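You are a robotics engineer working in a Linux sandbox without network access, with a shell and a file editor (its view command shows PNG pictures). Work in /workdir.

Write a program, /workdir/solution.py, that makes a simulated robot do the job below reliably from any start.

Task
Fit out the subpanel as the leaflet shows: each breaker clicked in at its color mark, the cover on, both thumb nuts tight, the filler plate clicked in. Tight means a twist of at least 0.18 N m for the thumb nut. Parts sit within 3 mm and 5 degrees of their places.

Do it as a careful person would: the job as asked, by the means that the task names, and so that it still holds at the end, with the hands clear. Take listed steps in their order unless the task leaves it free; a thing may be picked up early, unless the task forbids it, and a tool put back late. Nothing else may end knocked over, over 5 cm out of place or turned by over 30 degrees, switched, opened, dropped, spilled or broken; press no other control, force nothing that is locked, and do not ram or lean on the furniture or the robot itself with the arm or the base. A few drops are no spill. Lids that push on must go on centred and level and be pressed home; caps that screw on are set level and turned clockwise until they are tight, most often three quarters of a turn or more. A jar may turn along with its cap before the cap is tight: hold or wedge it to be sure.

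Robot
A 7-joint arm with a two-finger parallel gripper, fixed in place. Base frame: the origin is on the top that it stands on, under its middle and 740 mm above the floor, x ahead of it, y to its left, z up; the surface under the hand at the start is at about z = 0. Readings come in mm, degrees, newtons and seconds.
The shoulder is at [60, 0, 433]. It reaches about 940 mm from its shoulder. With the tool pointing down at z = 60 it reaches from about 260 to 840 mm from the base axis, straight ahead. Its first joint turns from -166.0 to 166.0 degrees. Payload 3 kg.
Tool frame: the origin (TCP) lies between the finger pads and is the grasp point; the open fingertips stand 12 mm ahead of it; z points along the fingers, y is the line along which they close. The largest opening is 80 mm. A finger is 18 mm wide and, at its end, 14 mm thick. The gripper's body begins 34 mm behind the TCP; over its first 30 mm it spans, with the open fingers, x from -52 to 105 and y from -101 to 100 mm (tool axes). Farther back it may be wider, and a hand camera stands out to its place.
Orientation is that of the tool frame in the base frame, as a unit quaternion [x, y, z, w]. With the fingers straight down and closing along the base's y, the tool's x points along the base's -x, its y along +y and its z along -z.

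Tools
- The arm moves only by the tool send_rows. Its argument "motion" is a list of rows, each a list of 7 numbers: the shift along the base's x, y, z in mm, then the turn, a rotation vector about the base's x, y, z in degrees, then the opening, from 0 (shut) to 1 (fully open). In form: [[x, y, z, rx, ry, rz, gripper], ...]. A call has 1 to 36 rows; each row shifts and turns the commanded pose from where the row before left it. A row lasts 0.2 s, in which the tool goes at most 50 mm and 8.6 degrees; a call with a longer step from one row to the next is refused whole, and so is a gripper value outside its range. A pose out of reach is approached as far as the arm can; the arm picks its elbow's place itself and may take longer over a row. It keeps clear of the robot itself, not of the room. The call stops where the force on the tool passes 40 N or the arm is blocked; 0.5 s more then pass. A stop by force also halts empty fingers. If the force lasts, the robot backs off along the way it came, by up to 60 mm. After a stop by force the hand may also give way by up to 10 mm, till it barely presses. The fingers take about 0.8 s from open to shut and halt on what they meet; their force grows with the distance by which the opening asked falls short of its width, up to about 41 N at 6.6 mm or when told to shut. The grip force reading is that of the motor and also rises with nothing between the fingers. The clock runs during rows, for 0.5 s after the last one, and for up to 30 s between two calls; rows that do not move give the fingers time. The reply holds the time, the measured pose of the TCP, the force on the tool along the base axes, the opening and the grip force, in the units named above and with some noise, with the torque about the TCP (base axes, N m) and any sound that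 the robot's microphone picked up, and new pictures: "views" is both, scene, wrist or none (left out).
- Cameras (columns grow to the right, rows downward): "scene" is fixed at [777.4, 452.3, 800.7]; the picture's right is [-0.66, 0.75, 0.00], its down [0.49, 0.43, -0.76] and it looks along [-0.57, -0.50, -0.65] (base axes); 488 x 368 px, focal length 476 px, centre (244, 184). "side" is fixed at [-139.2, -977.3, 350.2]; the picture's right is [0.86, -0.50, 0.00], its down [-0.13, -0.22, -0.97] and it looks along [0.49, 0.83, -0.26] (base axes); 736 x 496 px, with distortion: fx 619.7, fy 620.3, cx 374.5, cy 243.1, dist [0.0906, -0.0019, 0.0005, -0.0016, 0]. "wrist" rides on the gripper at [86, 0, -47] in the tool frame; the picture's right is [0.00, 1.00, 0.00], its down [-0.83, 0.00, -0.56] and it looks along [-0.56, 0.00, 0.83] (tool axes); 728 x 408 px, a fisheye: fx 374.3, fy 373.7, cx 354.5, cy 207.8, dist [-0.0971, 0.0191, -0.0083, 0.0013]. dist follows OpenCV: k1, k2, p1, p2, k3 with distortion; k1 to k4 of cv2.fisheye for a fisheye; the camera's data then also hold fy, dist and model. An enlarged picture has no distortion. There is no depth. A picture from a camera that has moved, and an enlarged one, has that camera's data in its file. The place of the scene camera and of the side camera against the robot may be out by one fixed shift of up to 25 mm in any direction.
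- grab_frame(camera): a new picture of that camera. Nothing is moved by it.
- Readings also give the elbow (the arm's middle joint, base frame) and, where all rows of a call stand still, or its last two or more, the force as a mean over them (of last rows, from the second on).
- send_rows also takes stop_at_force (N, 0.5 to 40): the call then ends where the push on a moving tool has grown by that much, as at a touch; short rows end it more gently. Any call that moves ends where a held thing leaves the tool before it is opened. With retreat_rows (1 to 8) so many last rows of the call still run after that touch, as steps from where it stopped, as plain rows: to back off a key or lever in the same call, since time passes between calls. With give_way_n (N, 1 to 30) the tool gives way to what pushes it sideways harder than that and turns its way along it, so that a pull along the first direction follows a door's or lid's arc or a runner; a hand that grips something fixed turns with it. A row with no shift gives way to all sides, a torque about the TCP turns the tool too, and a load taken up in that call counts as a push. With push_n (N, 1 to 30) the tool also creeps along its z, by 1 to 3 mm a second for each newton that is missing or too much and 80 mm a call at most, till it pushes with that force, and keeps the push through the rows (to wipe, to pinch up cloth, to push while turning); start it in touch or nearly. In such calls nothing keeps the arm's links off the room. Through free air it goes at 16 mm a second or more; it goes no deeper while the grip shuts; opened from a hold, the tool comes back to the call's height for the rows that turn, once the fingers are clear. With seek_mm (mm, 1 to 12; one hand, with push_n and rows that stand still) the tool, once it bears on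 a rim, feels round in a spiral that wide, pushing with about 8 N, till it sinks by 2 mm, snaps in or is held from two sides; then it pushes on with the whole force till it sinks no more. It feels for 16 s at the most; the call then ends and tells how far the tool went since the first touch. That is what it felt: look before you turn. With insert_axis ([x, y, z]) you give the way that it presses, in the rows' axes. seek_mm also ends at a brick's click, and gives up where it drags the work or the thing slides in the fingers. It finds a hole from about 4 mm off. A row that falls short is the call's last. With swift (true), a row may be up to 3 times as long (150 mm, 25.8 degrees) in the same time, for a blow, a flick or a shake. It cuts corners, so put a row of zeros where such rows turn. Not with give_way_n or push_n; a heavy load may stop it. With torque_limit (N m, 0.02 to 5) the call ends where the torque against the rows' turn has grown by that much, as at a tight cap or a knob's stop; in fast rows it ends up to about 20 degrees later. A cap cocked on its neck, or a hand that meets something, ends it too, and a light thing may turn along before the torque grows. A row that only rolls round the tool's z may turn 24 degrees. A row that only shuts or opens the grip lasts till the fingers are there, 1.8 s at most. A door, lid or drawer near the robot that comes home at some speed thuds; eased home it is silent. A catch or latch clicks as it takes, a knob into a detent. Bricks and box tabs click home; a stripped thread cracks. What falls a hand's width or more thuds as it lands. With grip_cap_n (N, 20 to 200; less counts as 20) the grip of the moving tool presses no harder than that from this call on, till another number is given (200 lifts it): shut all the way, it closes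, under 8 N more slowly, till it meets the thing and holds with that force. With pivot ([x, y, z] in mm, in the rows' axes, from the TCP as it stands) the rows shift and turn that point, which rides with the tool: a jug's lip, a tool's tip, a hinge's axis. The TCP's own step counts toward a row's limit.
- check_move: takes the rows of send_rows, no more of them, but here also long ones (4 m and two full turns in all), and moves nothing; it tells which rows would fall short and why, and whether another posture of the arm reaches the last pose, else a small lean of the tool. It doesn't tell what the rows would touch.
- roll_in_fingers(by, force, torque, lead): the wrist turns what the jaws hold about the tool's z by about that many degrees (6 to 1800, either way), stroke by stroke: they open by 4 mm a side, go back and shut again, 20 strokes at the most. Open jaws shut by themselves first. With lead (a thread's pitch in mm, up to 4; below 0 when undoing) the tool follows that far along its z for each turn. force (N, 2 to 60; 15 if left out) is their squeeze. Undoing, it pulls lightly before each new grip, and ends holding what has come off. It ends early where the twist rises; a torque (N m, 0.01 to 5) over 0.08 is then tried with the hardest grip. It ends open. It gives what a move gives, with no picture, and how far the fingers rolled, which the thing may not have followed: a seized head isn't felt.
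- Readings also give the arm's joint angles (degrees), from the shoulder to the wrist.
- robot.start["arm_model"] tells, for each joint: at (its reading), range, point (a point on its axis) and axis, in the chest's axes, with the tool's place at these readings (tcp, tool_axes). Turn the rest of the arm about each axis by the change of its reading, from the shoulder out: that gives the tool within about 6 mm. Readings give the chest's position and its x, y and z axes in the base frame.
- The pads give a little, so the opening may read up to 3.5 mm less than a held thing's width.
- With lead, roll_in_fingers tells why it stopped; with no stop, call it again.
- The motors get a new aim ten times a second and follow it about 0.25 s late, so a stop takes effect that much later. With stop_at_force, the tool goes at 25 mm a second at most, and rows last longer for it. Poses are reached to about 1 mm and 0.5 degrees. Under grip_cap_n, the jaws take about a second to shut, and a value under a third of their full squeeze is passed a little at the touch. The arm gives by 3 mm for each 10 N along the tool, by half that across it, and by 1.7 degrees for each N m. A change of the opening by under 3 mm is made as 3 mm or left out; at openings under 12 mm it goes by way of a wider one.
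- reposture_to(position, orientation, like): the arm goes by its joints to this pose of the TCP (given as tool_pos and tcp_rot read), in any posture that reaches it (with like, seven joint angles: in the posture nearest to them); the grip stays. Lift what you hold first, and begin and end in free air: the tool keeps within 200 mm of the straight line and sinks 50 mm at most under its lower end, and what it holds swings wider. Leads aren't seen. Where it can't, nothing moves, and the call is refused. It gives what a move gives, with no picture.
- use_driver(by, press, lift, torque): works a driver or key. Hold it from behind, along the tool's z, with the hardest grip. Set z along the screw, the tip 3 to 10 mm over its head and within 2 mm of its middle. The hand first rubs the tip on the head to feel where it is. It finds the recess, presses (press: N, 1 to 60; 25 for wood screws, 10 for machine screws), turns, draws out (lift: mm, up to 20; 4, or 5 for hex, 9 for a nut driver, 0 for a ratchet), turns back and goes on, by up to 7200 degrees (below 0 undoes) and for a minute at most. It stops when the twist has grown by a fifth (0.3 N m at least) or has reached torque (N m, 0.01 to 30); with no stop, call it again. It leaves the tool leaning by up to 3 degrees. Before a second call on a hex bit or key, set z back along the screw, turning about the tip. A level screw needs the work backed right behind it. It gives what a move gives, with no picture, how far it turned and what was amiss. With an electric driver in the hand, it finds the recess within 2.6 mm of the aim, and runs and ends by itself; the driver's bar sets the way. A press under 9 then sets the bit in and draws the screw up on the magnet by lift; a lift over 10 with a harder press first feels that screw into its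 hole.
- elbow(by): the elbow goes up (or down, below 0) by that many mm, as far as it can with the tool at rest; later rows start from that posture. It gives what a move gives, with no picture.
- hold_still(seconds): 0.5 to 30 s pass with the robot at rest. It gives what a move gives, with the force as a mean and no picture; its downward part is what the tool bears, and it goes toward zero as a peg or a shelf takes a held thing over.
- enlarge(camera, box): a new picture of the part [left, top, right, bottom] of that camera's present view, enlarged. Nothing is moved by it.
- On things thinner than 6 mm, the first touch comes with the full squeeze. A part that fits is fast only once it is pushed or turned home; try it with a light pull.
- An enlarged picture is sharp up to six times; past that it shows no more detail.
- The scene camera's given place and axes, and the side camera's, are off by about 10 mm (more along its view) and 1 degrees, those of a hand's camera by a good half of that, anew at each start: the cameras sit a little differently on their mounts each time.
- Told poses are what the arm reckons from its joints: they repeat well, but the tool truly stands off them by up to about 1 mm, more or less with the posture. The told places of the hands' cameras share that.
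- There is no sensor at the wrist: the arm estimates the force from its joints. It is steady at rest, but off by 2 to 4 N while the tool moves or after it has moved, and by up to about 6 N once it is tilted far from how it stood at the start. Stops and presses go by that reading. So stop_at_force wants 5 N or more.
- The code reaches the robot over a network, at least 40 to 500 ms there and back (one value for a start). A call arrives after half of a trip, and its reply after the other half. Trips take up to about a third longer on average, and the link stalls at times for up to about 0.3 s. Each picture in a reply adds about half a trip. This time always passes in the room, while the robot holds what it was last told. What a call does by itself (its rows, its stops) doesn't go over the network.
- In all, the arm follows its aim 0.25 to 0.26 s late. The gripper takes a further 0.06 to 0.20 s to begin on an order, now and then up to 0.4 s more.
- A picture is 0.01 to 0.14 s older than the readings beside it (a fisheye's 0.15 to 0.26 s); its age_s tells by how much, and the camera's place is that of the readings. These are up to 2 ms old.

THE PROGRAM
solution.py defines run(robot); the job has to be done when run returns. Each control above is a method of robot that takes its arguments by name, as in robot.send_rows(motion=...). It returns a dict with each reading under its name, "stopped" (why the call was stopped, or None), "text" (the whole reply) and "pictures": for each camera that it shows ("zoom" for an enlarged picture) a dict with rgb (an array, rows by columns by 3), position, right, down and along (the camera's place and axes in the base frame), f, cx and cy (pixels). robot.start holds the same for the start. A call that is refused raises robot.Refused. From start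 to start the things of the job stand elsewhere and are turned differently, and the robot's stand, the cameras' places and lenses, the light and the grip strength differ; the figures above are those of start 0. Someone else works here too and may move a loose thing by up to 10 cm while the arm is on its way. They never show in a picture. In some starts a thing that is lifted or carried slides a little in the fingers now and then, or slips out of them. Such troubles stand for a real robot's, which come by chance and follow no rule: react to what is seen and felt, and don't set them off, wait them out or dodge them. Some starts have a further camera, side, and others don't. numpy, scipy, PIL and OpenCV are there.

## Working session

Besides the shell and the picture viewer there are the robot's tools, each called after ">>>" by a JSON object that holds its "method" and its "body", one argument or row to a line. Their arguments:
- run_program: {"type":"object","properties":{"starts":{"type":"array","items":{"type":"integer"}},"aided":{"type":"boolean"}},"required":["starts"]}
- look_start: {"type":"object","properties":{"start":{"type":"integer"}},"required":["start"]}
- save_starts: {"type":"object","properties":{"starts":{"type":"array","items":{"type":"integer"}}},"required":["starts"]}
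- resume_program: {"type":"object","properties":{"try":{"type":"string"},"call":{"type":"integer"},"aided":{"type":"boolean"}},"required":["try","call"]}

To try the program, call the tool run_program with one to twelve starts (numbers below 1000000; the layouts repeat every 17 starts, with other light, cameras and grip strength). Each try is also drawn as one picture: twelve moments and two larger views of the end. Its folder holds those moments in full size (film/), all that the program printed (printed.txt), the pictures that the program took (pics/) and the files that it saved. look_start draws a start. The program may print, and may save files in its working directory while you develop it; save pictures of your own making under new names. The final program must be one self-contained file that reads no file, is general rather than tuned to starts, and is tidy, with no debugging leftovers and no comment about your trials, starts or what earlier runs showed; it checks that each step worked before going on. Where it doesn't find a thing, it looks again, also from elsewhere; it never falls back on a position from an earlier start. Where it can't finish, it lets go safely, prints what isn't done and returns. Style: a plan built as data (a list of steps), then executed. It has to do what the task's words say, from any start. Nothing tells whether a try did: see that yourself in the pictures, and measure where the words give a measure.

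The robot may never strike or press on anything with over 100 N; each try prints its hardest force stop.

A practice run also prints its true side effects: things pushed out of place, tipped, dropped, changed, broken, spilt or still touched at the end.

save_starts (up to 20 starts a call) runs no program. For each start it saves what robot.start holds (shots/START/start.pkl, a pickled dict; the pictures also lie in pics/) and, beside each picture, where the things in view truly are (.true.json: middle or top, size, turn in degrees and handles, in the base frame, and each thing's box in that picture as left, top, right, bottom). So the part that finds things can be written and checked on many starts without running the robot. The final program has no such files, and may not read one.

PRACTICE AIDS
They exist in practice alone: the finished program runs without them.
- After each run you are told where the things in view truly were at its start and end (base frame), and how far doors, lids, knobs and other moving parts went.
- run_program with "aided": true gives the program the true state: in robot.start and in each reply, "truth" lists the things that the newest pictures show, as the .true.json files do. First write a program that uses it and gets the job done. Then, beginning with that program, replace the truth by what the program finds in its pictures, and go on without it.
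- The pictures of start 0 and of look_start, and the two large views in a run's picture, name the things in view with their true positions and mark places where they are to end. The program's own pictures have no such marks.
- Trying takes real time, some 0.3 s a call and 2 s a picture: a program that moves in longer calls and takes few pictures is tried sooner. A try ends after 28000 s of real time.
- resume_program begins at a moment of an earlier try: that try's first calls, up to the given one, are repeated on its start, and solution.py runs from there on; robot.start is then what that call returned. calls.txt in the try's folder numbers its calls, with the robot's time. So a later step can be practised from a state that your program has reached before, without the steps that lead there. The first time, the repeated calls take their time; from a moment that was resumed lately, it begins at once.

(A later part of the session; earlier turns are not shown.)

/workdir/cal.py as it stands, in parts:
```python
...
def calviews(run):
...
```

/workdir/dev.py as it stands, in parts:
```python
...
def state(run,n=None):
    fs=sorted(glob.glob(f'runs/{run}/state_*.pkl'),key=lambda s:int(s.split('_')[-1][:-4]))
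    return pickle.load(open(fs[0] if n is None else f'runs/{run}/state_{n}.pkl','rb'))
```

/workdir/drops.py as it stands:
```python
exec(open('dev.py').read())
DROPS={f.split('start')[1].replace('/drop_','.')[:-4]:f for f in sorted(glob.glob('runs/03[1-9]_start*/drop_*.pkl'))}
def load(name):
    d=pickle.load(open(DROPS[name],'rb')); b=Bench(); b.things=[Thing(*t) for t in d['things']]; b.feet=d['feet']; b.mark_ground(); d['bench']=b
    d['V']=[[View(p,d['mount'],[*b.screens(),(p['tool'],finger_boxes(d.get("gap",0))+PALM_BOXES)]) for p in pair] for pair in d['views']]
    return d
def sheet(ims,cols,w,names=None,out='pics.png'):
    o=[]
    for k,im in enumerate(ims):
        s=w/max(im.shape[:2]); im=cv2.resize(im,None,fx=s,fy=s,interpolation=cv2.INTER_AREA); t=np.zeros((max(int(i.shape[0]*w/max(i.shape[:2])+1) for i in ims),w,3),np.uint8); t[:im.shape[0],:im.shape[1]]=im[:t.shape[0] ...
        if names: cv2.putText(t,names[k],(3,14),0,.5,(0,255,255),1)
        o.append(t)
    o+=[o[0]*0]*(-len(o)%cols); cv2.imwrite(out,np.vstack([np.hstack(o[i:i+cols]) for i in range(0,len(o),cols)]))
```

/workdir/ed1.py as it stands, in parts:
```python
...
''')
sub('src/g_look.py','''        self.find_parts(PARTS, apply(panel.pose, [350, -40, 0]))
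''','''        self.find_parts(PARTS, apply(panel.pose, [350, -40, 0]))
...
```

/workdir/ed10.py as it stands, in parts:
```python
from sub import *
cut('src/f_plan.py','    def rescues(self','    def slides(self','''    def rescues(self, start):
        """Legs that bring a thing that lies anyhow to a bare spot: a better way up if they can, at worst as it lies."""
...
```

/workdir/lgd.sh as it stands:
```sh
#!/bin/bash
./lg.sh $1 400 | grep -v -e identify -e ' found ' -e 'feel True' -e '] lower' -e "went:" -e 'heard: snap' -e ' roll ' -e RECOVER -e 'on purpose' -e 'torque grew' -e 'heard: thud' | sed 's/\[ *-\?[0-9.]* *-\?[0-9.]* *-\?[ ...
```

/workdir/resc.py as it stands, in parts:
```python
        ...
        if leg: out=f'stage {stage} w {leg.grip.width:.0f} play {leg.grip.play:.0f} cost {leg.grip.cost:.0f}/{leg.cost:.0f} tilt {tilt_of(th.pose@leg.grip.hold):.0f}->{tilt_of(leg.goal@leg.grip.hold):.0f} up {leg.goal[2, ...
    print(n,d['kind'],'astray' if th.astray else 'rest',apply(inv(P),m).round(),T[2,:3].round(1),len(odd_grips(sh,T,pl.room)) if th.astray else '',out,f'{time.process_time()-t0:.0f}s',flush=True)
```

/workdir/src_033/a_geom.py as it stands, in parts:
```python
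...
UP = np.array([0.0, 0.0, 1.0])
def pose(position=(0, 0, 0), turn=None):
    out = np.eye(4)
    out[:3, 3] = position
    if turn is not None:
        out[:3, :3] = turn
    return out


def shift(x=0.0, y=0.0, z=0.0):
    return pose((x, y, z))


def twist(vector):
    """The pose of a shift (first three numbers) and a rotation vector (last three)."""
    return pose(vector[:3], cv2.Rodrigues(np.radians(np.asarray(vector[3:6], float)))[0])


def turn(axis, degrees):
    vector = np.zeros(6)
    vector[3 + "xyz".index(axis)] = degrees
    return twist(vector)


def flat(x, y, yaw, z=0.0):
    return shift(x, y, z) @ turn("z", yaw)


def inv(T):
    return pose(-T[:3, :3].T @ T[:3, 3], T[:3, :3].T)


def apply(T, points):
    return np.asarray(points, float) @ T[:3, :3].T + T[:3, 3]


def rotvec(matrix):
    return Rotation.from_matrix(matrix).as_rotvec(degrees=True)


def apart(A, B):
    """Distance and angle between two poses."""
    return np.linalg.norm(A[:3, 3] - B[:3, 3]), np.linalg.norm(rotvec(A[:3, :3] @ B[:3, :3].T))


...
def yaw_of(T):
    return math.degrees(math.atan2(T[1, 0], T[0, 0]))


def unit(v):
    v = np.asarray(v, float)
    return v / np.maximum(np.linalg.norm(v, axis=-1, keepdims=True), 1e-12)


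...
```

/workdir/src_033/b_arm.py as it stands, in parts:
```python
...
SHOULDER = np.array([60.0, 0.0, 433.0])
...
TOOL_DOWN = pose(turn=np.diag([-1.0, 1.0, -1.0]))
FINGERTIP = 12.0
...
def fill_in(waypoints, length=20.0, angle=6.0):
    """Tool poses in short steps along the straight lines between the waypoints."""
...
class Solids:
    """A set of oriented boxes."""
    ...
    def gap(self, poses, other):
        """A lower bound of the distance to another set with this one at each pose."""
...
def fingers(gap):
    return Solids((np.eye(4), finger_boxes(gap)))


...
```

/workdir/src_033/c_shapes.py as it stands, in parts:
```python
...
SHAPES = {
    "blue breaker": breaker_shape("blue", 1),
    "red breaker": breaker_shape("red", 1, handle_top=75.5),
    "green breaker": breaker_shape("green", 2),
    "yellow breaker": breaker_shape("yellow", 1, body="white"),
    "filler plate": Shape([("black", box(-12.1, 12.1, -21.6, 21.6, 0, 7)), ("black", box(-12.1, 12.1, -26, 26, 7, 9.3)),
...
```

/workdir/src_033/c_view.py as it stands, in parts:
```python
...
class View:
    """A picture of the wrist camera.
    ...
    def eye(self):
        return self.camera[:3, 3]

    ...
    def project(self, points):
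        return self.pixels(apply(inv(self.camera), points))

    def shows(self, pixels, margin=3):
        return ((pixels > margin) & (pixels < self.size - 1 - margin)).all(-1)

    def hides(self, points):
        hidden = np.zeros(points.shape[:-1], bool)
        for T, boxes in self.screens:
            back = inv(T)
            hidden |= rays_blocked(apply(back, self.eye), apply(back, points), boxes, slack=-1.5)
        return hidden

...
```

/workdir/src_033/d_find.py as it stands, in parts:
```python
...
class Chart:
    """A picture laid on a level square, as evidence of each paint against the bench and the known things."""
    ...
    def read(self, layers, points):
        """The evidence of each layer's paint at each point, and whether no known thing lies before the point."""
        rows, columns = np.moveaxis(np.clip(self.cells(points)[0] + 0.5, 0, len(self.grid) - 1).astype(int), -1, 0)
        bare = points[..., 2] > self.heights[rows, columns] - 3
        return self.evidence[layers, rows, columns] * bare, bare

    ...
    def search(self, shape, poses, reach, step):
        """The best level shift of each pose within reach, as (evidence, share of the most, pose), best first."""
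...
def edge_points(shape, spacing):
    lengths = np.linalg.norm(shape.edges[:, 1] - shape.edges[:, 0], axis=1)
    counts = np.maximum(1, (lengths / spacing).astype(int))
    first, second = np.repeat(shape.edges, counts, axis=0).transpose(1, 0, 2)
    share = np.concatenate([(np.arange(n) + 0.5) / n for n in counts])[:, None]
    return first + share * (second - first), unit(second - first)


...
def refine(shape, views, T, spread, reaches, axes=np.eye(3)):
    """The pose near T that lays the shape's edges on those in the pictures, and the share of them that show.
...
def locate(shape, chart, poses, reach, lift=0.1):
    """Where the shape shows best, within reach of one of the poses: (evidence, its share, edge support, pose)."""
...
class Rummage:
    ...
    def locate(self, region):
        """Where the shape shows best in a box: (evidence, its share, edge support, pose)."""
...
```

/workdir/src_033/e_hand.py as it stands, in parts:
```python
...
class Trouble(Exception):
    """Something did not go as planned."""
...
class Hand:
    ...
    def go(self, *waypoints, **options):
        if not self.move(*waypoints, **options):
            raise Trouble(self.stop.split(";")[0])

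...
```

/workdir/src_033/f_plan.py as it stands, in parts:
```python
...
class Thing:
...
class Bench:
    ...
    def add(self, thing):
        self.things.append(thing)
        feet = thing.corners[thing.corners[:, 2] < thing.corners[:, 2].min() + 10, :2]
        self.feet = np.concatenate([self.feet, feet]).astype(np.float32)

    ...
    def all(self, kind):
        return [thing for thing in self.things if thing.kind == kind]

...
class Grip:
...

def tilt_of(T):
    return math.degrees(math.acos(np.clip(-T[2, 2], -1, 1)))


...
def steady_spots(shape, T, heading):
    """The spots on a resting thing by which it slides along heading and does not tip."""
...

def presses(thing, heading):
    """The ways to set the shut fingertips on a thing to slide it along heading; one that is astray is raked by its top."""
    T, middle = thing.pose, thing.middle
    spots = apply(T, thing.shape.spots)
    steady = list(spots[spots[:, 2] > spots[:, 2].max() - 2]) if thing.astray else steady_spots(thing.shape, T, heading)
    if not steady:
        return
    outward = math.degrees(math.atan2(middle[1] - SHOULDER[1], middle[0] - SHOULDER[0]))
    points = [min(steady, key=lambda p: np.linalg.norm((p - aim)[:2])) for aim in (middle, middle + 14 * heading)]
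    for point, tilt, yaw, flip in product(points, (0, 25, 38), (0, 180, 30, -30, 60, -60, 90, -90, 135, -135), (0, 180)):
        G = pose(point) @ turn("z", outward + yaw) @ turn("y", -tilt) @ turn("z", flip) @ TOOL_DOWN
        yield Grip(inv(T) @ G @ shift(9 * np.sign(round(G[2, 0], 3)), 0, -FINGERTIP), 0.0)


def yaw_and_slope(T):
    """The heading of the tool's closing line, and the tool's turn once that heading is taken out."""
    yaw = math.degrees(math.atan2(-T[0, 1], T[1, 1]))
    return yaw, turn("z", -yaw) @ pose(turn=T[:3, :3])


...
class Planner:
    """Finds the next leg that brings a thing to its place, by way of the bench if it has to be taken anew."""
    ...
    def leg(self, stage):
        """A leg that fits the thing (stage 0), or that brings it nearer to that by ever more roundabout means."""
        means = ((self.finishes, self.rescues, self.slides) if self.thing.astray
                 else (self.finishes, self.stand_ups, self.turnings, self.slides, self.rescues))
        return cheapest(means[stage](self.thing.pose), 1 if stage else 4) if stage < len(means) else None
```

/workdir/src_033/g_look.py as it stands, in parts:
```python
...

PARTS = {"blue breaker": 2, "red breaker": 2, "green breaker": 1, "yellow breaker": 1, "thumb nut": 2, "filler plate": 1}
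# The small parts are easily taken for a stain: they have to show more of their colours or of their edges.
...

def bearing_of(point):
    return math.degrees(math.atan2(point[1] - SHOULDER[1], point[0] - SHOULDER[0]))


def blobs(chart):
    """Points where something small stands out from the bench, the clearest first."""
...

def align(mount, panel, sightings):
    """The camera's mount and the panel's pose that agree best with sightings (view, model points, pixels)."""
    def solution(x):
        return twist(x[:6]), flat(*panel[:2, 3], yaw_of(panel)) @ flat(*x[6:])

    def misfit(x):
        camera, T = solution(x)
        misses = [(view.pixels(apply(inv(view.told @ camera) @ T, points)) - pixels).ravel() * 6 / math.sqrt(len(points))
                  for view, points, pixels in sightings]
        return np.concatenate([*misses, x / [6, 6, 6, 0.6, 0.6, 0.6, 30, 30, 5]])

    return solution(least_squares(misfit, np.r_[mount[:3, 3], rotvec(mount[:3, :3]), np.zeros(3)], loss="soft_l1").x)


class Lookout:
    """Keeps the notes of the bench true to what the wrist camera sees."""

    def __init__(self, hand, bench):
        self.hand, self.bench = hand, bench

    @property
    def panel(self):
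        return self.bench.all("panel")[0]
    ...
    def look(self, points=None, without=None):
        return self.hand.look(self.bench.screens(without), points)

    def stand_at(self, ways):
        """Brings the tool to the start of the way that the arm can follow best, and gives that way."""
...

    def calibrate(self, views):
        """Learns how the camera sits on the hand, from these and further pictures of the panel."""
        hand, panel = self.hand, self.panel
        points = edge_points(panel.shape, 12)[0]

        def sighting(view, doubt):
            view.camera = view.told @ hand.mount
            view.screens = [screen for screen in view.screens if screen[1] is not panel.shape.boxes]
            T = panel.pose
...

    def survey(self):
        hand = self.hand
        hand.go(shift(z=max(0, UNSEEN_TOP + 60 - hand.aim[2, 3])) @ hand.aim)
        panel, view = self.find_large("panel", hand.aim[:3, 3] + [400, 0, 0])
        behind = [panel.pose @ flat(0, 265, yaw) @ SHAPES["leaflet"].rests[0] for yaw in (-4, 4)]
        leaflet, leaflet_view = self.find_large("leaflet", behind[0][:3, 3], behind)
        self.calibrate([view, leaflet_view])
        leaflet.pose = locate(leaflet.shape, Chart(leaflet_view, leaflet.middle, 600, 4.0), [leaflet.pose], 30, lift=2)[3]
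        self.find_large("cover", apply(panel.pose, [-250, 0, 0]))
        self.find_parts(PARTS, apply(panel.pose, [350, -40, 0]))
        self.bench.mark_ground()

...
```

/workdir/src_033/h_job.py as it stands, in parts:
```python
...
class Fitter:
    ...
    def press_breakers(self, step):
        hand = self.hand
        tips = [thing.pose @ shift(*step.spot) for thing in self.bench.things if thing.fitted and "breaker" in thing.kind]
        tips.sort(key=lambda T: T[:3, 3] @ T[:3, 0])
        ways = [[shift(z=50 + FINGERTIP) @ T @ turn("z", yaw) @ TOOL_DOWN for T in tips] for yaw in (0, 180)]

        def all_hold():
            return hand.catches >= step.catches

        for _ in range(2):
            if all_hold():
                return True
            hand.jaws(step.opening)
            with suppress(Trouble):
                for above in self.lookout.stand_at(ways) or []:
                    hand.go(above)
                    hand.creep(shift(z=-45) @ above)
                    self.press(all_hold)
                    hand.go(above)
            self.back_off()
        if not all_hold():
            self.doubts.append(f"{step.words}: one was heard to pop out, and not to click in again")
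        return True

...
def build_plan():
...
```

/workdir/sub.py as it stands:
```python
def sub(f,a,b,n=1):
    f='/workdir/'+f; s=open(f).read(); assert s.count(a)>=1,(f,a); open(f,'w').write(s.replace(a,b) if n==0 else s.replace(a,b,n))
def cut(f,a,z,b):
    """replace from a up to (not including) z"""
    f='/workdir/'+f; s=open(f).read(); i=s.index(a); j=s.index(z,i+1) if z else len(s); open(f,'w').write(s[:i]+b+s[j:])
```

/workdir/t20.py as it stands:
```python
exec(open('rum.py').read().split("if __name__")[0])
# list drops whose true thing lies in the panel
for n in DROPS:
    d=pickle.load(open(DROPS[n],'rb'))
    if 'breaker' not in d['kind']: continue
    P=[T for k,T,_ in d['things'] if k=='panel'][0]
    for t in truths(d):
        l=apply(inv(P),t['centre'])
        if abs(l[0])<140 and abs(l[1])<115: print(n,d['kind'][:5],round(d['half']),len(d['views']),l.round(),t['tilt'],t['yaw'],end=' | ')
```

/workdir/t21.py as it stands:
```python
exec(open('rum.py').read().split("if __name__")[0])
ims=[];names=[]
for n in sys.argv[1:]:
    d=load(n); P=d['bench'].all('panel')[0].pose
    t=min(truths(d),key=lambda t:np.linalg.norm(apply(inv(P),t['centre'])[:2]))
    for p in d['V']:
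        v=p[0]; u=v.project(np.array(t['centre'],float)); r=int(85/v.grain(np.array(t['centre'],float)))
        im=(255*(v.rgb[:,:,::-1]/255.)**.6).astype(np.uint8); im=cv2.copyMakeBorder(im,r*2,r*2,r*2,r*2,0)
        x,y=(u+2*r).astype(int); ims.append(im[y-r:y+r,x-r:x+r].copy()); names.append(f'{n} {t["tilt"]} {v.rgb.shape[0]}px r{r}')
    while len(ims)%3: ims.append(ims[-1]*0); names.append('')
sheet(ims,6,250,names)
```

```bash
cd /workdir && cat > c2.py <<'E'
exec(open('cal.py').read().split("if __name__")[0])
F={**pickle.load(open('/tmp/first0.pkl','rb')),**pickle.load(open('/tmp/first1.pkl','rb'))}
shape=SHAPES['panel']
for run in sorted(F)[int(sys.argv[1])::2]:
    a,b=calviews(run); k,T0=F[run]; views=[a[k]]+b
    P=flat(*(T0[:2,3]/10).round()*10,round(yaw_of(T0)/90)*90)
    o=[]
    for v in views:
        e,share,sup,T=locate(shape,Chart(v,apply(T0,shape.middle),400,3.0),[T0],25,lift=6)
        T,s=refine(shape,[v],T,[4,4,4,1,1,1],(4,2.5,1.5,1))
        o.append(f'{np.linalg.norm(apply(T,shape.middle)-apply(T0,shape.middle)):3.0f}/{s:.2f}')
    print(run[-4:],' '.join(o),flush=True)
E
export OMP_NUM_THREADS=1 OPENBLAS_NUM_THREADS=1; time (python3 c2.py 0 & python3 c2.py 1; wait)
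```

```text
5012   1/0.27  14/0.37   4/0.44   8/0.39  11/0.40  10/0.46  10/0.39
5013   2/0.39   3/0.40   8/0.40   7/0.45   6/0.46   3/0.45   4/0.43
5015   8/0.39  11/0.47  25/0.41  22/0.33  42/0.38  11/0.47  34/0.23
5014   4/0.44   7/0.35  18/0.33  17/0.43  14/0.40   8/0.43  13/0.44
5017   4/0.34  12/0.41  16/0.42  16/0.47  11/0.46   7/0.46  14/0.46
5016   2/0.30  10/0.44  15/0.39  15/0.45  50/0.36   8/0.51  15/0.43
5019   1/0.29   8/0.41   7/0.41   9/0.37   8/0.42   4/0.45   6/0.38
5018   4/0.46   4/0.42   5/0.37   5/0.44   4/0.44   5/0.50   7/0.42
5021   1/0.33   5/0.33  19/0.32  17/0.42   7/0.39  10/0.40  22/0.40
5020   3/0.34  14/0.35   8/0.35  11/0.43   9/0.43  13/0.40  13/0.41
5023   6/0.45  11/0.47  12/0.38  10/0.42   9/0.47   7/0.54  10/0.45
5022   2/0.34   2/0.41  10/0.36  11/0.43  30/0.18   6/0.46   9/0.40
6005   2/0.39   6/0.43  16/0.39  14/0.42  13/0.45   9/0.49  12/0.43
6003   5/0.41   8/0.39  15/0.41  13/0.46  11/0.46   6/0.41  10/0.43
6007   7/0.45   3/0.33  18/0.34  16/0.43  13/0.45   3/0.41  10/0.43
6006   2/0.43  13/0.34  17/0.35  16/0.40  16/0.39  15/0.43  16/0.40
6008   2/0.42   7/0.44  10/0.40   8/0.44  50/0.14   6/0.52   6/0.47
6011   4/0.53  13/0.47  14/0.34  13/0.40  49/0.38  15/0.47  13/0.39
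6012   1/0.45  10/0.54   9/0.44  11/0.54   8/0.50   2/0.48   8/0.60
6013   1/0.39   9/0.48  19/0.36  18/0.42  51/0.36  12/0.49  13/0.39
6014   1/0.44   4/0.39  12/0.37  11/0.40  11/0.41   9/0.41   6/0.53
6015   1/0.39  13/0.42  14/0.38  11/0.43  13/0.47  12/0.50  13/0.46
6016   3/0.36  10/0.36  19/0.40  18/0.42  18/0.45  13/0.45  11/0.42
6017   8/0.46   3/0.34  14/0.34  13/0.44  10/0.42   5/0.42  10/0.44
real	0m31.581s
user	1m0.004s
sys	0m0.445s
```

```bash
cd /workdir && for r in runs/02[4-9]_* runs/03[1-3]_*; do grep ' align ' $r/log.txt 2>/dev/null | tail -1 | python3 -c "
import sys,re
l=sys.stdin.read()
if 'res' in l:
    r=eval(l.split('res')[1]); m=[float(x) for x in re.search(r'align \d+ \[(.*?)\]',l).group(1).split()]
    print(f'{max(r):.2f}/{sum(x*x for x in m[:3])**.5:.0f}',end=' ')
"; done
```

```text
1.01/15 0.78/6 0.83/2 0.66/11 1.13/6 0.72/8 0.65/6 0.65/12 0.85/10 0.51/5 0.89/6 0.79/10 0.80/16 0.67/12 0.78/15 0.64/11 0.79/1 1.28/14 0.54/3 0.71/13 0.71/3 1.01/12 0.45/9 0.68/2 0.65/6 0.57/10 0.84/10 0.86/9 0.66/12 0.77/6 0.81/8 0.64/2 0.68/2 0.90/9 1.22/11 0.72/5 0.73/12 0.97/5 0.85/4 0.51/3 0.85/7 0.68/3 0.87/9 0.85/11 0.72/7 0.81/5 0.71/4 0.78/10 0.69/4 1.80/25 0.69/10 0.73/5 0.71/3 0.59/7 1.00/6 0.75/7 0.73/10 0.74/3 
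```

```bash
cd /workdir && cat > ed11.py <<'E'
from sub import sub,cut
f='src/g_look.py'
cut(f,'def align(','class Lookout:','''def align(mount, panel, sightings):
    """The camera's mount and the panel's pose that agree best with sightings (view, model points, pixels)."""
    def solution(x):
        return twist(x[:6]), flat(*panel[:2, 3], yaw_of(panel)) @ flat(*x[6:])

    def misfit(x):
        camera, T = solution(x)
        misses = [(view.pixels(apply(inv(view.told @ camera) @ T, points)) - pixels) * 6 / math.sqrt(len(points))
                  for view, points, pixels in sightings]
        tamed = [miss.ravel() / (1 + (miss ** 2).sum() / 200) ** 0.4 for miss in misses]  # one sighting may be wrong
        return np.concatenate([*tamed, x / [6, 6, 6, 0.6, 0.6, 0.6, 30, 30, 5]])

    return solution(least_squares(misfit, np.r_[mount[:3, 3], rotvec(mount[:3, :3]), np.zeros(3)]).x)


''')
cut(f,'    def calibrate(','    def survey(','''    def views_round_panel(self, height, rolls):
        """Pictures of the panel from one height, with the hand rolled by each of the angles."""
        middle = self.panel.pose[:2, 3]
        outward = unit(middle - SHOULDER[:2])
        spot = middle + outward * max(0, 345 - np.linalg.norm(middle - SHOULDER[:2]))
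        across = np.array([-outward[1], outward[0]])
        way = self.stand_at([flat(*spot + across * side * roll / 135, bearing_of(spot) + start + roll, height) @ TOOL_DOWN
                             for roll in np.linspace(rolls[0], rolls[-1], 7)]
                            for side, start in product((80, -80), (0, 45, -45, 90, -90, 180)))
        if way is None:
            raise Trouble("the camera cannot be brought over the panel")
        stride = 6 // (len(rolls) - 1)
        for k in range(0, 7, stride):
            self.hand.go(*way[max(0, k - stride + 1):k + 1], rest=2)
            yield self.look()

    def sighting(self, view, doubt):
        """Points of the panel and where the view shows them, looked for within doubt of where they are expected."""
        shape, T = self.panel.shape, self.panel.pose
        view.camera = view.told @ self.hand.mount
        view.screens = [screen for screen in view.screens if screen[1] is not shape.boxes]
        if doubt > 6:
            T = locate(shape, Chart(view, self.panel.middle, 400, 3.0), [T], doubt, lift=6)[3]
        T, _ = refine(shape, [view], T, [4, 4, 4, 1, 1, 1], (4, 2.5, 1.5, 1) if doubt > 2 else (1.5, 1))
        points = edge_points(shape, 12)[0]
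        points = points[view.shows(view.project(apply(T, points))) & ~view.hides(apply(T, points))]
        return view, points, view.project(apply(T, points))

    def agreement(self, view):
        """The share of the panel's edges that the view shows just where they are expected."""
        view.camera = view.told @ self.hand.mount
        return refine(self.panel.shape, [view], self.panel.pose, [0.01] * 6, [1.0])[1]

    def calibrate(self, earlier):
        """Learns how the camera sits on the hand, from the earlier and further pictures of the panel."""
        hand, panel, rough = self.hand, self.panel, self.panel.pose
        for higher in (0, 25, 50):
            hand.mount, panel.pose = np.eye(4), rough
            views = [*earlier, *self.views_round_panel(400 + higher, (-90, 90))]
            sightings = [self.sighting(view, 25) for view in views]
            hand.mount, panel.pose = align(hand.mount, panel.pose, sightings)
            for view in self.views_round_panel(205 + higher, (135, 45, -45, -135)):
                views.append(view)
                sightings.append(self.sighting(view, 4))
                hand.mount, panel.pose = align(hand.mount, panel.pose, sightings)
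            for doubt in (4, 1):
                hand.mount, panel.pose = align(hand.mount, panel.pose, [self.sighting(view, doubt) for view in views])
            if np.mean([self.agreement(view) for view in views[-6:]]) > 0.26:
                return
        raise Trouble("the pictures of the panel do not agree")

''')
E
PYTHONPATH=. python3 ed11.py && cat > c3.py <<'E'
exec(open('cal.py').read().split("if __name__")[0])
F={**pickle.load(open('/tmp/first0.pkl','rb')),**pickle.load(open('/tmp/first1.pkl','rb'))}
shape=SHAPES['panel']
rng=np.random.default_rng(int(sys.argv[2]) if len(sys.argv)>2 else 0)
for run in sorted(F)[int(sys.argv[1])::2]:
    a,b=calviews(run); k,T0=F[run]
    if len(sys.argv)>2: T0=T0@flat(*rng.normal(0,5,2),rng.normal(0,1))
    bench=Bench(); bench.add(Thing('panel',T0)); hand=type('H',(),{})(); L=Lookout(hand,bench)
    calls=[]
    def vr(h,r):
        calls.append(h)
        if len(calls)>2: raise Trouble('again')
        return b[:2] if h>300 else b[2:]
    L.views_round_panel=vr
    ag=[]; A=L.agreement; L.agreement=lambda v:(ag.append(A(v)),ag[-1])[1]
    t0=time.process_time()
    try: L.calibrate([a[k],a[-1]])
    except Trouble: pass
    m=hand.mount; P=L.panel.pose
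    try:
        st=state(run); om=st['mount']; oP=st['things'][0][1]; hand.mount=om; L.panel.pose=oP; old=np.mean([A(v) for v in b])
        d=f'old {old:.2f} d {apart(om,m)[0]:.1f} {apart(om,m)[1]:.2f} {apart(oP,P)[0]:.1f}'
    except Exception as e: d=''
    print(run[-4:],m[:3,3].round(1),P[:2,3].round(1),round(yaw_of(P),2),f'agree {np.mean(ag):.2f} min {min(ag):.2f}',d,f'{time.process_time()-t0:.1f}s',flush=True)
E
export OMP_NUM_THREADS=1 OPENBLAS_NUM_THREADS=1; time (python3 c3.py 0 & python3 c3.py 1; wait)
```

```text
5012 [-5.5 -0.9  9.1] [ 350.  -190.1] 0.41 agree 0.33 min 0.30 old 0.34 d 0.1 0.03 0.0 3.2s
5013 [ 2.5  4.1 -0.5] [350.4 260.3] -0.09 agree 0.40 min 0.36 old 0.40 d 0.0 0.01 0.0 3.4s
5014 [-9.4  2.1  7.1] [ 309.8 -250.1] -89.8 agree 0.36 min 0.29 old 0.36 d 0.0 0.01 0.0 3.5s
5015 [5.5 0.4 1.3] [310.6 -49.6] -90.46 agree 0.35 min 0.25 old 0.35 d 0.8 0.19 0.1 3.6s
5016 [ 0.8 -3.7 -1. ] [ 308.8 -149.3] -90.12 agree 0.40 min 0.29 old 0.40 d 0.1 0.02 0.0 3.5s
5017 [ 2.9  1.  -0.3] [ 310.4 -299.5] -90.11 agree 0.42 min 0.35 old 0.41 d 0.6 0.19 0.0 3.4s
5018 [-2.3  3.  -5.8] [ 309.8 -150.1] -90.32 agree 0.38 min 0.33 old 0.38 d 0.6 0.18 0.1 3.5s
5019 [-1.5  2.3 -0.2] [310.  150.3] -89.84 agree 0.35 min 0.28 old 0.35 d 0.1 0.04 0.0 3.6s
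5020 [ 1.5 -6.3 -6.1] [350.5 309.8] 0.04 agree 0.36 min 0.30 old 0.35 d 0.5 0.10 0.1 3.0s
5021 [-9.9 -4.6 -1.4] [ 309.3 -250.2] -89.84 agree 0.35 min 0.27 old 0.35 d 0.2 0.04 0.0 3.6s
5022 [ 1.8  5.8 -2.6] [ 309.6 -149.5] -90.16 agree 0.38 min 0.28 old 0.38 d 0.1 0.05 0.1 2.5s
5023 [ 1.  -3.5  4. ] [ 310.1 -150.3] -90.1 agree 0.41 min 0.36 old 0.41 d 0.1 0.02 0.0 3.5s
6003 [-0.2  0.5 -3.9] [ 310.4 -300.3] -90.14 agree 0.38 min 0.32 old 0.38 d 0.0 0.02 0.0 2.4s
6005 [ 1.5 -7.7  6.8] [310.4 150.2] -90.07 agree 0.39 min 0.34 old 0.39 d 0.0 0.01 0.0 3.5s
6006 [-2.2 -2.8  2.1] [351.  309.9] -0.11 agree 0.36 min 0.28 old 0.36 d 0.1 0.02 0.1 3.5s
6007 [ 7.4  0.7 -4. ] [ 309.8 -249.8] -90.32 agree 0.36 min 0.26 old 0.21 d 19.4 1.31 15.2 3.6s
6008 [ 1.8  7.1 -7.9] [ 309.4 -149.9] -90.25 agree 0.42 min 0.37 old 0.42 d 0.9 0.26 0.2 3.3s
6012 [2.6 0.7 2.1] [349.7 310.2] -0.04 agree 0.47 min 0.40 old 0.47 d 0.1 0.03 0.0 3.2s
6011 [ 3.2 -3.5 -0.4] [310.5 -49.6] -90.13 agree 0.39 min 0.32 old 0.39 d 0.1 0.02 0.0 3.4s
6013 [ 0.2 -5.  -4.2] [310.6 -50.3] -90.27 agree 0.39 min 0.35 old 0.40 d 0.9 0.26 0.2 3.1s
6014 [ 2.   0.1 -5.5] [349.9 309.5] -0.3 agree 0.32 min 0.25 old 0.34 d 0.4 0.30 0.2 3.5s
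6015 [-2.5 -5.  -4.6] [ 349.6 -190.4] 0.14 agree 0.42 min 0.34 old 0.40 d 0.4 0.09 0.1 2.9s
6016 [ 9.9 -2.1  1.7] [349.6 258.8] -0.26 agree 0.40 min 0.33 old 0.40 d 0.2 0.02 0.1 3.3s
6017 [-1.5  2.1 -0. ] [ 309.4 -250.4] -90.13 agree 0.37 min 0.29 old 0.37 d 0.1 0.05 0.1 2.6s
real	0m43.573s
user	1m23.955s
sys	0m0.347s
```

```bash
cd /workdir && sed -i 's/for doubt in (4, 1):/for doubt in (1, 1):/' src/g_look.py && export OMP_NUM_THREADS=1 OPENBLAS_NUM_THREADS=1; (python3 c3.py 0 & python3 c3.py 1; wait) | sort | cut -c1-110; echo; (python3 c3.py 0 1 & python3 c3.py 1 2; wait) | sort | sed 's/.*agree/agree/; s/ [0-9.]*s$//' | paste - - -
```

```text
5012 [-5.6 -1.   9.1] [ 350.  -190.1] 0.42 agree 0.33 min 0.30 old 0.34 d 0.1 0.05 0.0 3.2s
5013 [ 2.6  4.2 -0.5] [350.4 260.3] -0.12 agree 0.40 min 0.36 old 0.40 d 0.2 0.04 0.0 3.0s
5014 [-9.4  2.1  7.1] [ 309.8 -250.1] -89.81 agree 0.36 min 0.29 old 0.36 d 0.0 0.01 0.0 3.2s
5015 [4.8 0.1 1. ] [310.7 -50. ] -90.16 agree 0.37 min 0.29 old 0.35 d 0.4 0.29 0.5 3.1s
5016 [ 0.7 -3.7 -1. ] [ 308.8 -149.3] -90.11 agree 0.40 min 0.29 old 0.40 d 0.1 0.02 0.0 3.2s
5017 [ 2.5  0.5 -0.4] [ 310.4 -299.5] -89.95 agree 0.42 min 0.37 old 0.41 d 0.0 0.01 0.0 2.9s
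5018 [-2.1  2.9 -5.8] [ 309.9 -150. ] -90.36 agree 0.38 min 0.32 old 0.38 d 0.6 0.16 0.0 3.2s
5019 [-1.5  2.3 -0.2] [309.9 150.4] -89.86 agree 0.35 min 0.28 old 0.35 d 0.1 0.02 0.0 3.3s
5020 [ 2.  -6.2 -6. ] [350.5 309.9] -0.01 agree 0.36 min 0.30 old 0.35 d 0.4 0.10 0.1 3.3s
5021 [-9.8 -4.6 -1.4] [ 309.3 -250.1] -89.85 agree 0.35 min 0.27 old 0.35 d 0.3 0.06 0.0 3.2s
5022 [ 1.8  5.8 -2.6] [ 309.7 -149.4] -90.2 agree 0.38 min 0.31 old 0.38 d 0.0 0.01 0.0 3.1s
5023 [ 0.9 -3.4  4. ] [ 310.1 -150.3] -90.11 agree 0.42 min 0.35 old 0.41 d 0.1 0.01 0.0 3.0s
6003 [-0.3  0.4 -3.9] [ 310.4 -300.3] -90.12 agree 0.39 min 0.32 old 0.38 d 0.3 0.09 0.0 3.1s
6005 [ 1.5 -7.7  6.8] [310.5 150.2] -90.07 agree 0.39 min 0.33 old 0.39 d 0.0 0.01 0.0 3.2s
6006 [-2.4 -3.2  1.9] [351.  309.8] -0.15 agree 0.36 min 0.29 old 0.36 d 0.5 0.10 0.2 3.3s
6007 [ 6.9  0.3 -4.1] [ 309.8 -249.8] -90.16 agree 0.36 min 0.26 old 0.21 d 19.3 1.13 15.2 3.2s
6008 [ 0.9  6.3 -8. ] [ 309.2 -150.1] -90.01 agree 0.42 min 0.36 old 0.42 d 0.3 0.09 0.1 3.1s
6011 [ 3.2 -3.5 -0.3] [310.5 -49.5] -90.16 agree 0.39 min 0.33 old 0.39 d 0.0 0.01 0.0 3.0s
6012 [2.6 0.7 2.1] [349.7 310.2] -0.05 agree 0.47 min 0.42 old 0.47 d 0.0 0.02 0.0 3.0s
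6013 [-0.3 -5.8 -4.2] [310.5 -50.4] -90.16 agree 0.40 min 0.33 old 0.40 d 0.1 0.03 0.1 3.0s
6014 [ 2.3 -0.2 -5.5] [349.8 309.4] -0.15 agree 0.34 min 0.24 old 0.34 d 0.2 0.12 0.0 3.1s
6015 [-2.7 -5.  -4.6] [ 349.6 -190.4] 0.15 agree 0.41 min 0.33 old 0.40 d 0.2 0.04 0.0 3.0s
6016 [10.  -2.   1.8] [349.6 258.9] -0.27 agree 0.40 min 0.34 old 0.40 d 0.0 0.01 0.0 3.1s
6017 [-1.3  2.2 -0. ] [ 309.5 -250.3] -90.21 agree 0.38 min 0.29 old 0.37 d 0.2 0.05 0.0 3.1s

agree 0.33 min 0.30 old 0.34 d 0.1 0.03 0.0	agree 0.41 min 0.37 old 0.40 d 0.2 0.06 0.0	agree 0.36 min 0.29 old 0.36 d 0.1 0.01 0.0
agree 0.37 min 0.28 old 0.35 d 0.4 0.25 0.5	agree 0.40 min 0.29 old 0.40 d 0.0 0.01 0.0	agree 0.41 min 0.35 old 0.41 d 0.8 0.26 0.1
agree 0.38 min 0.33 old 0.38 d 0.6 0.18 0.1	agree 0.36 min 0.29 old 0.35 d 0.1 0.03 0.0	agree 0.35 min 0.30 old 0.35 d 0.3 0.07 0.1
agree 0.35 min 0.27 old 0.35 d 0.2 0.05 0.0	agree 0.38 min 0.32 old 0.38 d 0.0 0.01 0.0	agree 0.41 min 0.35 old 0.41 d 0.1 0.01 0.0
agree 0.39 min 0.32 old 0.38 d 0.3 0.10 0.0	agree 0.39 min 0.33 old 0.39 d 0.1 0.02 0.0	agree 0.37 min 0.30 old 0.36 d 0.4 0.16 0.1
agree 0.36 min 0.27 old 0.21 d 19.3 1.27 15.2	agree 0.42 min 0.36 old 0.42 d 0.8 0.23 0.2	agree 0.39 min 0.33 old 0.39 d 0.1 0.03 0.0
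agree 0.47 min 0.41 old 0.47 d 0.1 0.02 0.0	agree 0.40 min 0.34 old 0.40 d 0.1 0.03 0.1	agree 0.33 min 0.25 old 0.34 d 0.2 0.18 0.1
agree 0.40 min 0.32 old 0.40 d 0.1 0.03 0.0	agree 0.40 min 0.33 old 0.40 d 0.2 0.03 0.0	agree 0.38 min 0.29 old 0.37 d 0.1 0.04 0.0
```

```bash
cd /workdir && cat > ed12.py <<'E'
from sub import sub,cut
f='src/g_look.py'
sub(f,'''        hand, panel, rough = self.hand, self.panel, self.panel.pose
''','''        hand, panel, rough, attempts = self.hand, self.panel, self.panel.pose, []
''')
sub(f,'''            for doubt in (1, 1):
                hand.mount, panel.pose = align(hand.mount, panel.pose, [self.sighting(view, doubt) for view in views])
            if np.mean([self.agreement(view) for view in views[-6:]]) > 0.26:
                return
        raise Trouble("the pictures of the panel do not agree")
''','''            for _ in range(2):
                hand.mount, panel.pose = align(hand.mount, panel.pose, [self.sighting(view, 1) for view in views])
            attempts.append((np.mean([self.agreement(view) for view in views[-6:]]), hand.mount, panel.pose))
            if attempts[-1][0] > 0.28:
                break
        agreement, hand.mount, panel.pose = max(attempts, key=lambda attempt: attempt[0])
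        if agreement < 0.15:
            raise Trouble("the pictures of the panel do not agree")
''')
f='src/f_plan.py'
cut(f,'def presses(','def yaw_and_slope(','''def presses(thing, heading):
    """The ways to set the shut fingertips on a thing to slide it along heading; one that is astray is raked."""
    T, middle = thing.pose, thing.middle
    spots, own = apply(T, thing.shape.spots), Solids((T, thing.shape.boxes))
    steady = list(spots[spots[:, 2] > spots[:, 2].max() - 2]) if thing.astray else steady_spots(thing.shape, T, heading)
    if not steady:
        return
    points = [min(steady, key=lambda p: np.linalg.norm((p - aim)[:2])) for aim in (middle, middle + 14 * heading)]
    for point, tilt, yaw, flip in product(points, (0, 25, 38), (0, 180, 30, -30, 60, -60, 90, -90, 135, -135), (0, 180)):
        G = pose(point) @ turn("z", bearing_of(middle) + yaw) @ turn("y", -tilt) @ turn("z", flip) @ TOOL_DOWN
        G = G @ shift(9 * np.sign(round(G[2, 0], 3)), 0, -FINGERTIP)
        if fingers(0).gap(fill_in([G @ shift(z=-28), shift(z=4) @ G], 8), own).min() > 1.5:
            yield Grip(inv(T) @ G, 0.0)


''')
sub(f,'''def tilt_of(T):''','''def bearing_of(point):
    return math.degrees(math.atan2(point[1] - SHOULDER[1], point[0] - SHOULDER[0]))


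def tilt_of(T):''')
sub('src/g_look.py','''def bearing_of(point):
    return math.degrees(math.atan2(point[1] - SHOULDER[1], point[0] - SHOULDER[0]))


''','')
E
PYTHONPATH=. python3 ed12.py && cat nl.py; cat > f1.py <<'E'
exec(open('dev.py').read())
st=state('033_start6012',533)
b=Bench(); b.things=[Thing(*t) for t in st['things']]; b.feet=st['firm']; b.ground=st['ground']
th=b.all('filler plate')[0]; step=build_plan()[-2]; P=b.all('panel')[0].pose
for back in (0,8,16,25,35):
    T0=st['things'][[t[0] for t in st['things']].index('filler plate')][1]
    th.pose=pose(-back*np.r_[unit(th.middle[:2]-SHOULDER[:2]),0])@T0
    pl=Planner(b,th,[P@p for p in step.places])
    o=[]
    for stage in range(5):
        t0=time.process_time(); leg=pl.leg(stage)
        o.append(f'{stage}:'+('-' if not leg else f'w{leg.grip.width:.0f} tilt{tilt_of(th.pose@leg.grip.hold):.0f} {leg.grip.hold[:3,3].round()}')+f' {time.process_time()-t0:.0f}s')
    print(round(np.linalg.norm(th.middle[:2]-SHOULDER[:2])),o)
E
python3 f1.py
```

```text
exec(open('dev.py').read())
def setup(run,n):
    st=state(run,n); b=Bench(); b.things=[Thing(*t) for t in st['things']]; b.feet=st['firm']; b.ground=st['ground']; return b
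CASES={'a':('032_start5013',594,'filler plate',10),'b':('032_start5019',310,'thumb nut',8),'c':('032_start5022',535,'filler plate',10),'d':('032_start5023',536,'blue breaker',4)}
def case(c):
    run,n,kind,k=CASES[c]; b=setup(run,n); P=b.all('panel')[0].pose; step=build_plan()[k if k<6 else k-1+(k==8)*2 if k==8 else 10]
    step=[s for s in build_plan() if isinstance(s,Fitting) and s.kind==kind][-1]
    th=[t for t in b.all(kind) if not t.fitted][-1]
    return b,P,step,th
if __name__=='__main__':
  for c in sys.argv[1:]:
    b,P,step,th=case(c); pl=Planner(b,th,[P@p for p in step.places])
    L=b.all('leaflet')[0]
    print(c,th.kind,th.astray,(inv(P)@th.pose).round(2)[:3],'leaflet',apply(inv(P),apply(L.pose,corners(L.shape.bulk[0]))).round()[::2].tolist(),'reach',np.linalg.norm((th.middle-SHOULDER)[:2]))
    up=th.pose[2,:3]*(np.abs(th.pose[2,:3])==np.abs(th.pose[2,:3]).max())
    gs=odd_grips(th.shape,th.pose,pl.room) if th.astray else grips(th.shape,tuple(np.sign(up)))
    print(len(gs),'grips')
    rows=[]
    for g in gs[:400]:
        G=th.pose@g.hold; poses=fill_in(approach(G),14); j=fingers(g.opening)
        rows.append((round(hand_clearance(poses,PALM,pl.room).min()),round(j.gap(poses,pl.room).min()),round(j.lowest(poses).min()),len(pl.clear_postures(G,0)),len(postures(G,8.)),round(tilt_of(G)),round(g.width)))
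    print(sorted(rows,reverse=True)[:8])
    for s in range(5):
        t0=time.time(); leg=pl.leg(s); print(s,bool(leg),pl.effort,round(time.time()-t0,1),end='; ')
    print()
854 ['0:- 0s', '1:- 0s', '2:- 0s', '3:w0 tilt38 [-0.  0. 39.] 0s', '4:- 2s']
846 ['0:- 0s', '1:w4 tilt43 [ 0.  0. 27.] 1s', '2:w4 tilt43 [ 0.  0. 27.] 1s', '3:w0 tilt38 [ 4.  0. 39.] 0s', '4:w4 tilt43 [-3.  0. 29.] 2s']
838 ['0:- 0s', '1:w4 tilt43 [ 0.  0. 27.] 1s', '2:w4 tilt43 [ 0.  0. 27.] 1s', '3:w0 tilt38 [ 4.  0. 39.] 0s', '4:w4 tilt27 [-5.  0. 27.] 2s']
829 ['0:- 0s', '1:w4 tilt27 [ 0.  0. 27.] 1s', '2:w4 tilt27 [ 0.  0. 27.] 1s', '3:w0 tilt25 [ 7. -1. 39.] 0s', '4:w4 tilt22 [-4.  0. 27.] 2s']
819 ['0:- 0s', '1:w4 tilt22 [ 0.  0. 26.] 1s', '2:w4 tilt22 [ 0.  0. 26.] 1s', '3:w0 tilt25 [ 7. -1. 39.] 0s', '4:w4 tilt22 [-4.  0. 27.] 2s']
```

```bash
cd /workdir && cat > d5.py <<'E'
exec(open('drops.py').read())
# make drop records from whole-job runs
def make(run,n,kind,pics,point,half,truth,name):
    st=state(run,n); things=[t for t in st['things'] if not (t[0]==kind and not t[2])]
    fs=sorted(f for f in glob.glob(f'runs/{run}/pics/*.png') if '000_' not in f); views=[]
    lines=open(f'runs/{run}/moves.txt').read().split('\n')
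    for k in pics:
        f=fs[k-1]; p=json.load(open(f[:-3]+'json')); p['rgb']=cv2.imread(f)[:,:,::-1].copy()
        i=[j for j,l in enumerate(lines) if l.endswith(f' pic{k}')][0]
        tcp=np.array(eval(lines[i-1].split('-> ')[1].split(' F')[0]))
        v=View(p,np.eye(4)); p['tool']=pose(tcp+1000*UP)
        views.append([p])
    pickle.dump(dict(things=things,feet=st['firm'],mount=st['mount'],views=views,gap=80,kind=kind,point=np.array(point,float),half=half,truth=[truth]),open(f'runs/{run}/drop_{name}.pkl','wb'))
tr=dict(name='double',centre=np.array([267,94,72.]),tilt=105,yaw=0)
make('033_start6005',149,'green breaker',(44,45,46),(397,-79,50),180,tr,'a')
make('033_start6005',149,'green breaker',(47,48,49),(310,150,50),180,tr,'b')
E
python3 d5.py && python3 t21.py 6005.a 6005.b 5014.5 5015.3 5020.8 5021.6 5023.7 5015.6; python3 t20.py
```

```text
5000.1 blue  170 3 [-78. -17.  63.] 94 0.0 | 5002.1 green 170 3 [ 57. -28.  86.] 16 -139.0 | 5002.2 red b 170 3 [119. -58.  78.] 90 -90.0 | 5002.3 blue  170 3 [ 72. -19. 124.] 71 -59.0 | 5003.1 red b 170 3 [ 94. -32.  61.] 79 -34.0 | 5003.2 blue  170 3 [117. -67. 115.] 28 0.0 | 5005.1 red b 170 3 [-36. -37.  84.] 11 -86.0 | 5005.3 red b 170 3 [ 82. -46.  58.] 104 0.0 | 5005.3 red b 170 3 [-36. -37.  84.] 11 -86.0 | 5008.1 blue  170 3 [-29. -43.  78.] 90 -119.0 | 5008.2 red b 170 3 [ 65. -43.  64.] 90 -103.0 | 5008.3 green 170 3 [ 92. -21.  96.] 69 -80.0 | 5009.1 red b 170 3 [-1. 78. 66.] 48 90.0 | 5009.2 green 170 3 [-18. -26.  76.] 137 13.0 | 5009.3 red b 170 3 [ 40. -23.  88.] 71 6.0 | 5009.3 red b 170 3 [-1. 78. 66.] 48 90.0 | 5011.2 blue  170 3 [ 46. -16.  62.] 91 -90.0 | 5011.3 yello 170 3 [ 42. -57.  77.] 79 -92.0 | 5012.3 red b 180 3 [ 8. 64. 63.] 90 -85.0 | 5012.4 red b 88 3 [ 8. 64. 63.] 90 -85.0 | 5012.5 red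 b 180 3 [ 8. 64. 63.] 90 -85.0 | 5012.6 red b 88 3 [ 8. 64. 63.] 90 -85.0 | 5014.1 green 180 3 [-14.  64.  92.] 49 75.0 | 5014.10 red b 185 3 [47. 67. 63.] 88 174.0 | 5014.2 green 88 3 [-14.  64.  92.] 49 75.0 | 5014.3 red b 180 3 [64. 34. 84.] 131 -82.0 | 5014.4 red b 88 3 [64. 34. 84.] 131 -82.0 | 5014.5 red b 180 3 [64. 34. 84.] 131 -82.0 | 5014.6 red b 88 3 [64. 34. 84.] 131 -82.0 | 5014.7 blue  180 3 [ 24. -33.  82.] 21 -79.0 | 5014.8 blue  88 3 [ 24. -33.  82.] 21 -79.0 | 5014.9 red b 258 3 [47. 67. 63.] 88 174.0 | 5015.1 red b 180 3 [ 18. -57.  88.] 74 -109.0 | 5015.10 blue  88 3 [ 64. -60.  62.] 74 0.0 | 5015.11 blue  180 3 [ 64. -59.  62.] 74 0.0 | 5015.12 blue  88 3 [ 64. -59.  62.] 74 0.0 | 5015.13 blue  180 3 [ 64. -59.  62.] 74 0.0 | 5015.14 blue  88 3 [ 64. -59.  62.] 74 0.0 | 5015.15 blue  180 3 [ 64. -58.  61.] 75 0.0 | 5015.16 blue  88 3 [ 64. -58.  61.] 75 0.0 | 5015.17 blue  258 3 [ 68. -64.  63.] 72 0.0 | 5015.18 blue  185 3 [ 68. -64.  63.] 72 0.0 | 5015.19 blue  258 3 [ 71. -63.  63.] 73 0.0 | 5015.2 red b 88 2 [ 18. -57.  88.] 74 -109.0 | 5015.20 blue  185 3 [ 71. -63.  63.] 73 0.0 | 5015.21 blue  258 3 [ 72. -62.  62.] 73 0.0 | 5015.22 blue  185 3 [ 72. -62.  62.] 73 0.0 | 5015.23 blue  258 3 [ 74. -62.  62.] 73 0.0 | 5015.24 blue  185 3 [ 74. -62.  62.] 73 0.0 | 5015.3 red b 180 3 [ 18. -57.  88.] 74 -109.0 | 5015.4 red b 88 3 [ 18. -57.  88.] 74 -109.0 | 5015.5 blue  180 3 [ 64. -60.  62.] 74 0.0 | 5015.6 blue  88 3 [ 64. -60.  62.] 74 0.0 | 5015.7 blue  180 3 [ 64. -60.  62.] 74 0.0 | 5015.8 blue  88 3 [ 64. -60.  62.] 74 0.0 | 5015.9 blue  180 3 [ 64. -60.  62.] 74 0.0 | 5018.1 green 180 3 [-12.  73.  83.] 108 0.0 | 5018.2 green 88 3 [-12.  73.  83.] 108 0.0 | 5020.10 red b 88 3 [ 21. -55.  61.] 87 90.0 | 5020.11 red b 180 3 [ 21. -55.  61.]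 87 90.0 | 5020.12 red b 88 3 [ 21. -55.  61.] 87 90.0 | 5020.13 red b 180 3 [ 21. -55.  61.] 87 90.0 | 5020.14 red b 88 3 [ 21. -55.  61.] 87 90.0 | 5020.15 red b 180 3 [ 21. -55.  61.] 87 90.0 | 5020.16 red b 88 3 [ 21. -55.  61.] 87 90.0 | 5020.17 red b 258 3 [ 21. -55.  61.] 87 90.0 | 5020.18 red b 185 3 [ 21. -55.  61.] 87 90.0 | 5020.7 red b 180 3 [ 49. -74.  77.] 127 0.0 | 5020.8 red b 180 3 [ 49. -74.  77.] 127 0.0 | 5020.9 red b 180 3 [ 21. -55.  61.] 87 90.0 | 5021.1 red b 180 3 [ 32. -42.  63.] 93 180.0 | 5021.10 red b 185 3 [79. 55. 77.] 143 -90.0 | 5021.11 red b 258 3 [79. 61. 77.] 160 -90.0 | 5021.12 red b 185 3 [79. 61. 77.] 160 -90.0 | 5021.13 red b 258 3 [79. 61. 77.] 160 -90.0 | 5021.14 red b 185 3 [79. 61. 77.] 160 -90.0 | 5021.15 red b 258 3 [79. 62. 65.] 167 -90.0 | 5021.16 red b 185 3 [79. 62. 65.] 167 -90.0 | 5021.17 red b 258 3 [79. 62. 65.] 167 -90.0 | 5021.18 red b 185 3 [79. 62. 65.] 167 -90.0 | 5021.19 red b 258 3 [79. 62. 65.] 167 -90.0 | 5021.2 red b 88 3 [ 32. -42.  63.] 93 180.0 | 5021.20 red b 185 3 [79. 62. 65.] 167 -90.0 | 5021.21 red b 258 3 [79. 62. 66.] 170 -89.0 | 5021.22 red b 185 3 [79. 62. 66.] 170 -89.0 | 5021.5 red b 180 3 [66. 55. 77.] 143 -90.0 | 5021.6 red b 180 3 [66. 55. 77.] 143 -90.0 | 5021.7 red b 258 3 [66. 55. 77.] 143 -90.0 | 5021.8 red b 185 3 [66. 55. 77.] 143 -90.0 | 5021.9 red b 258 3 [79. 55. 77.] 143 -90.0 | 5023.1 red b 180 3 [-118.   85.  130.] 0 43.0 | 5023.2 red b 88 3 [-118.   85.  130.] 0 43.0 | 5023.5 blue  180 3 [ 78. -47.  77.] 133 -33.0 | 5023.6 blue  180 3 [ 78. -47.  77.] 133 -33.0 | 5023.7 blue  88 3 [ 78. -47.  77.] 133 -33.0 | Traceback (most recent call last):
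  File "/workdir/t21.py", line 5, in <module>
    t=min(truths(d),key=lambda t:np.linalg.norm(apply(inv(P),t['centre'])[:2]))
          ~~~~~~^^^
  File "<string>", line 5, in truths
  File "<string>", line 5, in <genexpr>
ValueError: too many values to unpack (expected 3)
Traceback (most recent call last):
  File "/workdir/t20.py", line 6, in <module>
    P=[T for k,T,_ in d['things'] if k=='panel'][0]
             ^^^^^
ValueError: too many values to unpack (expected 3)
```

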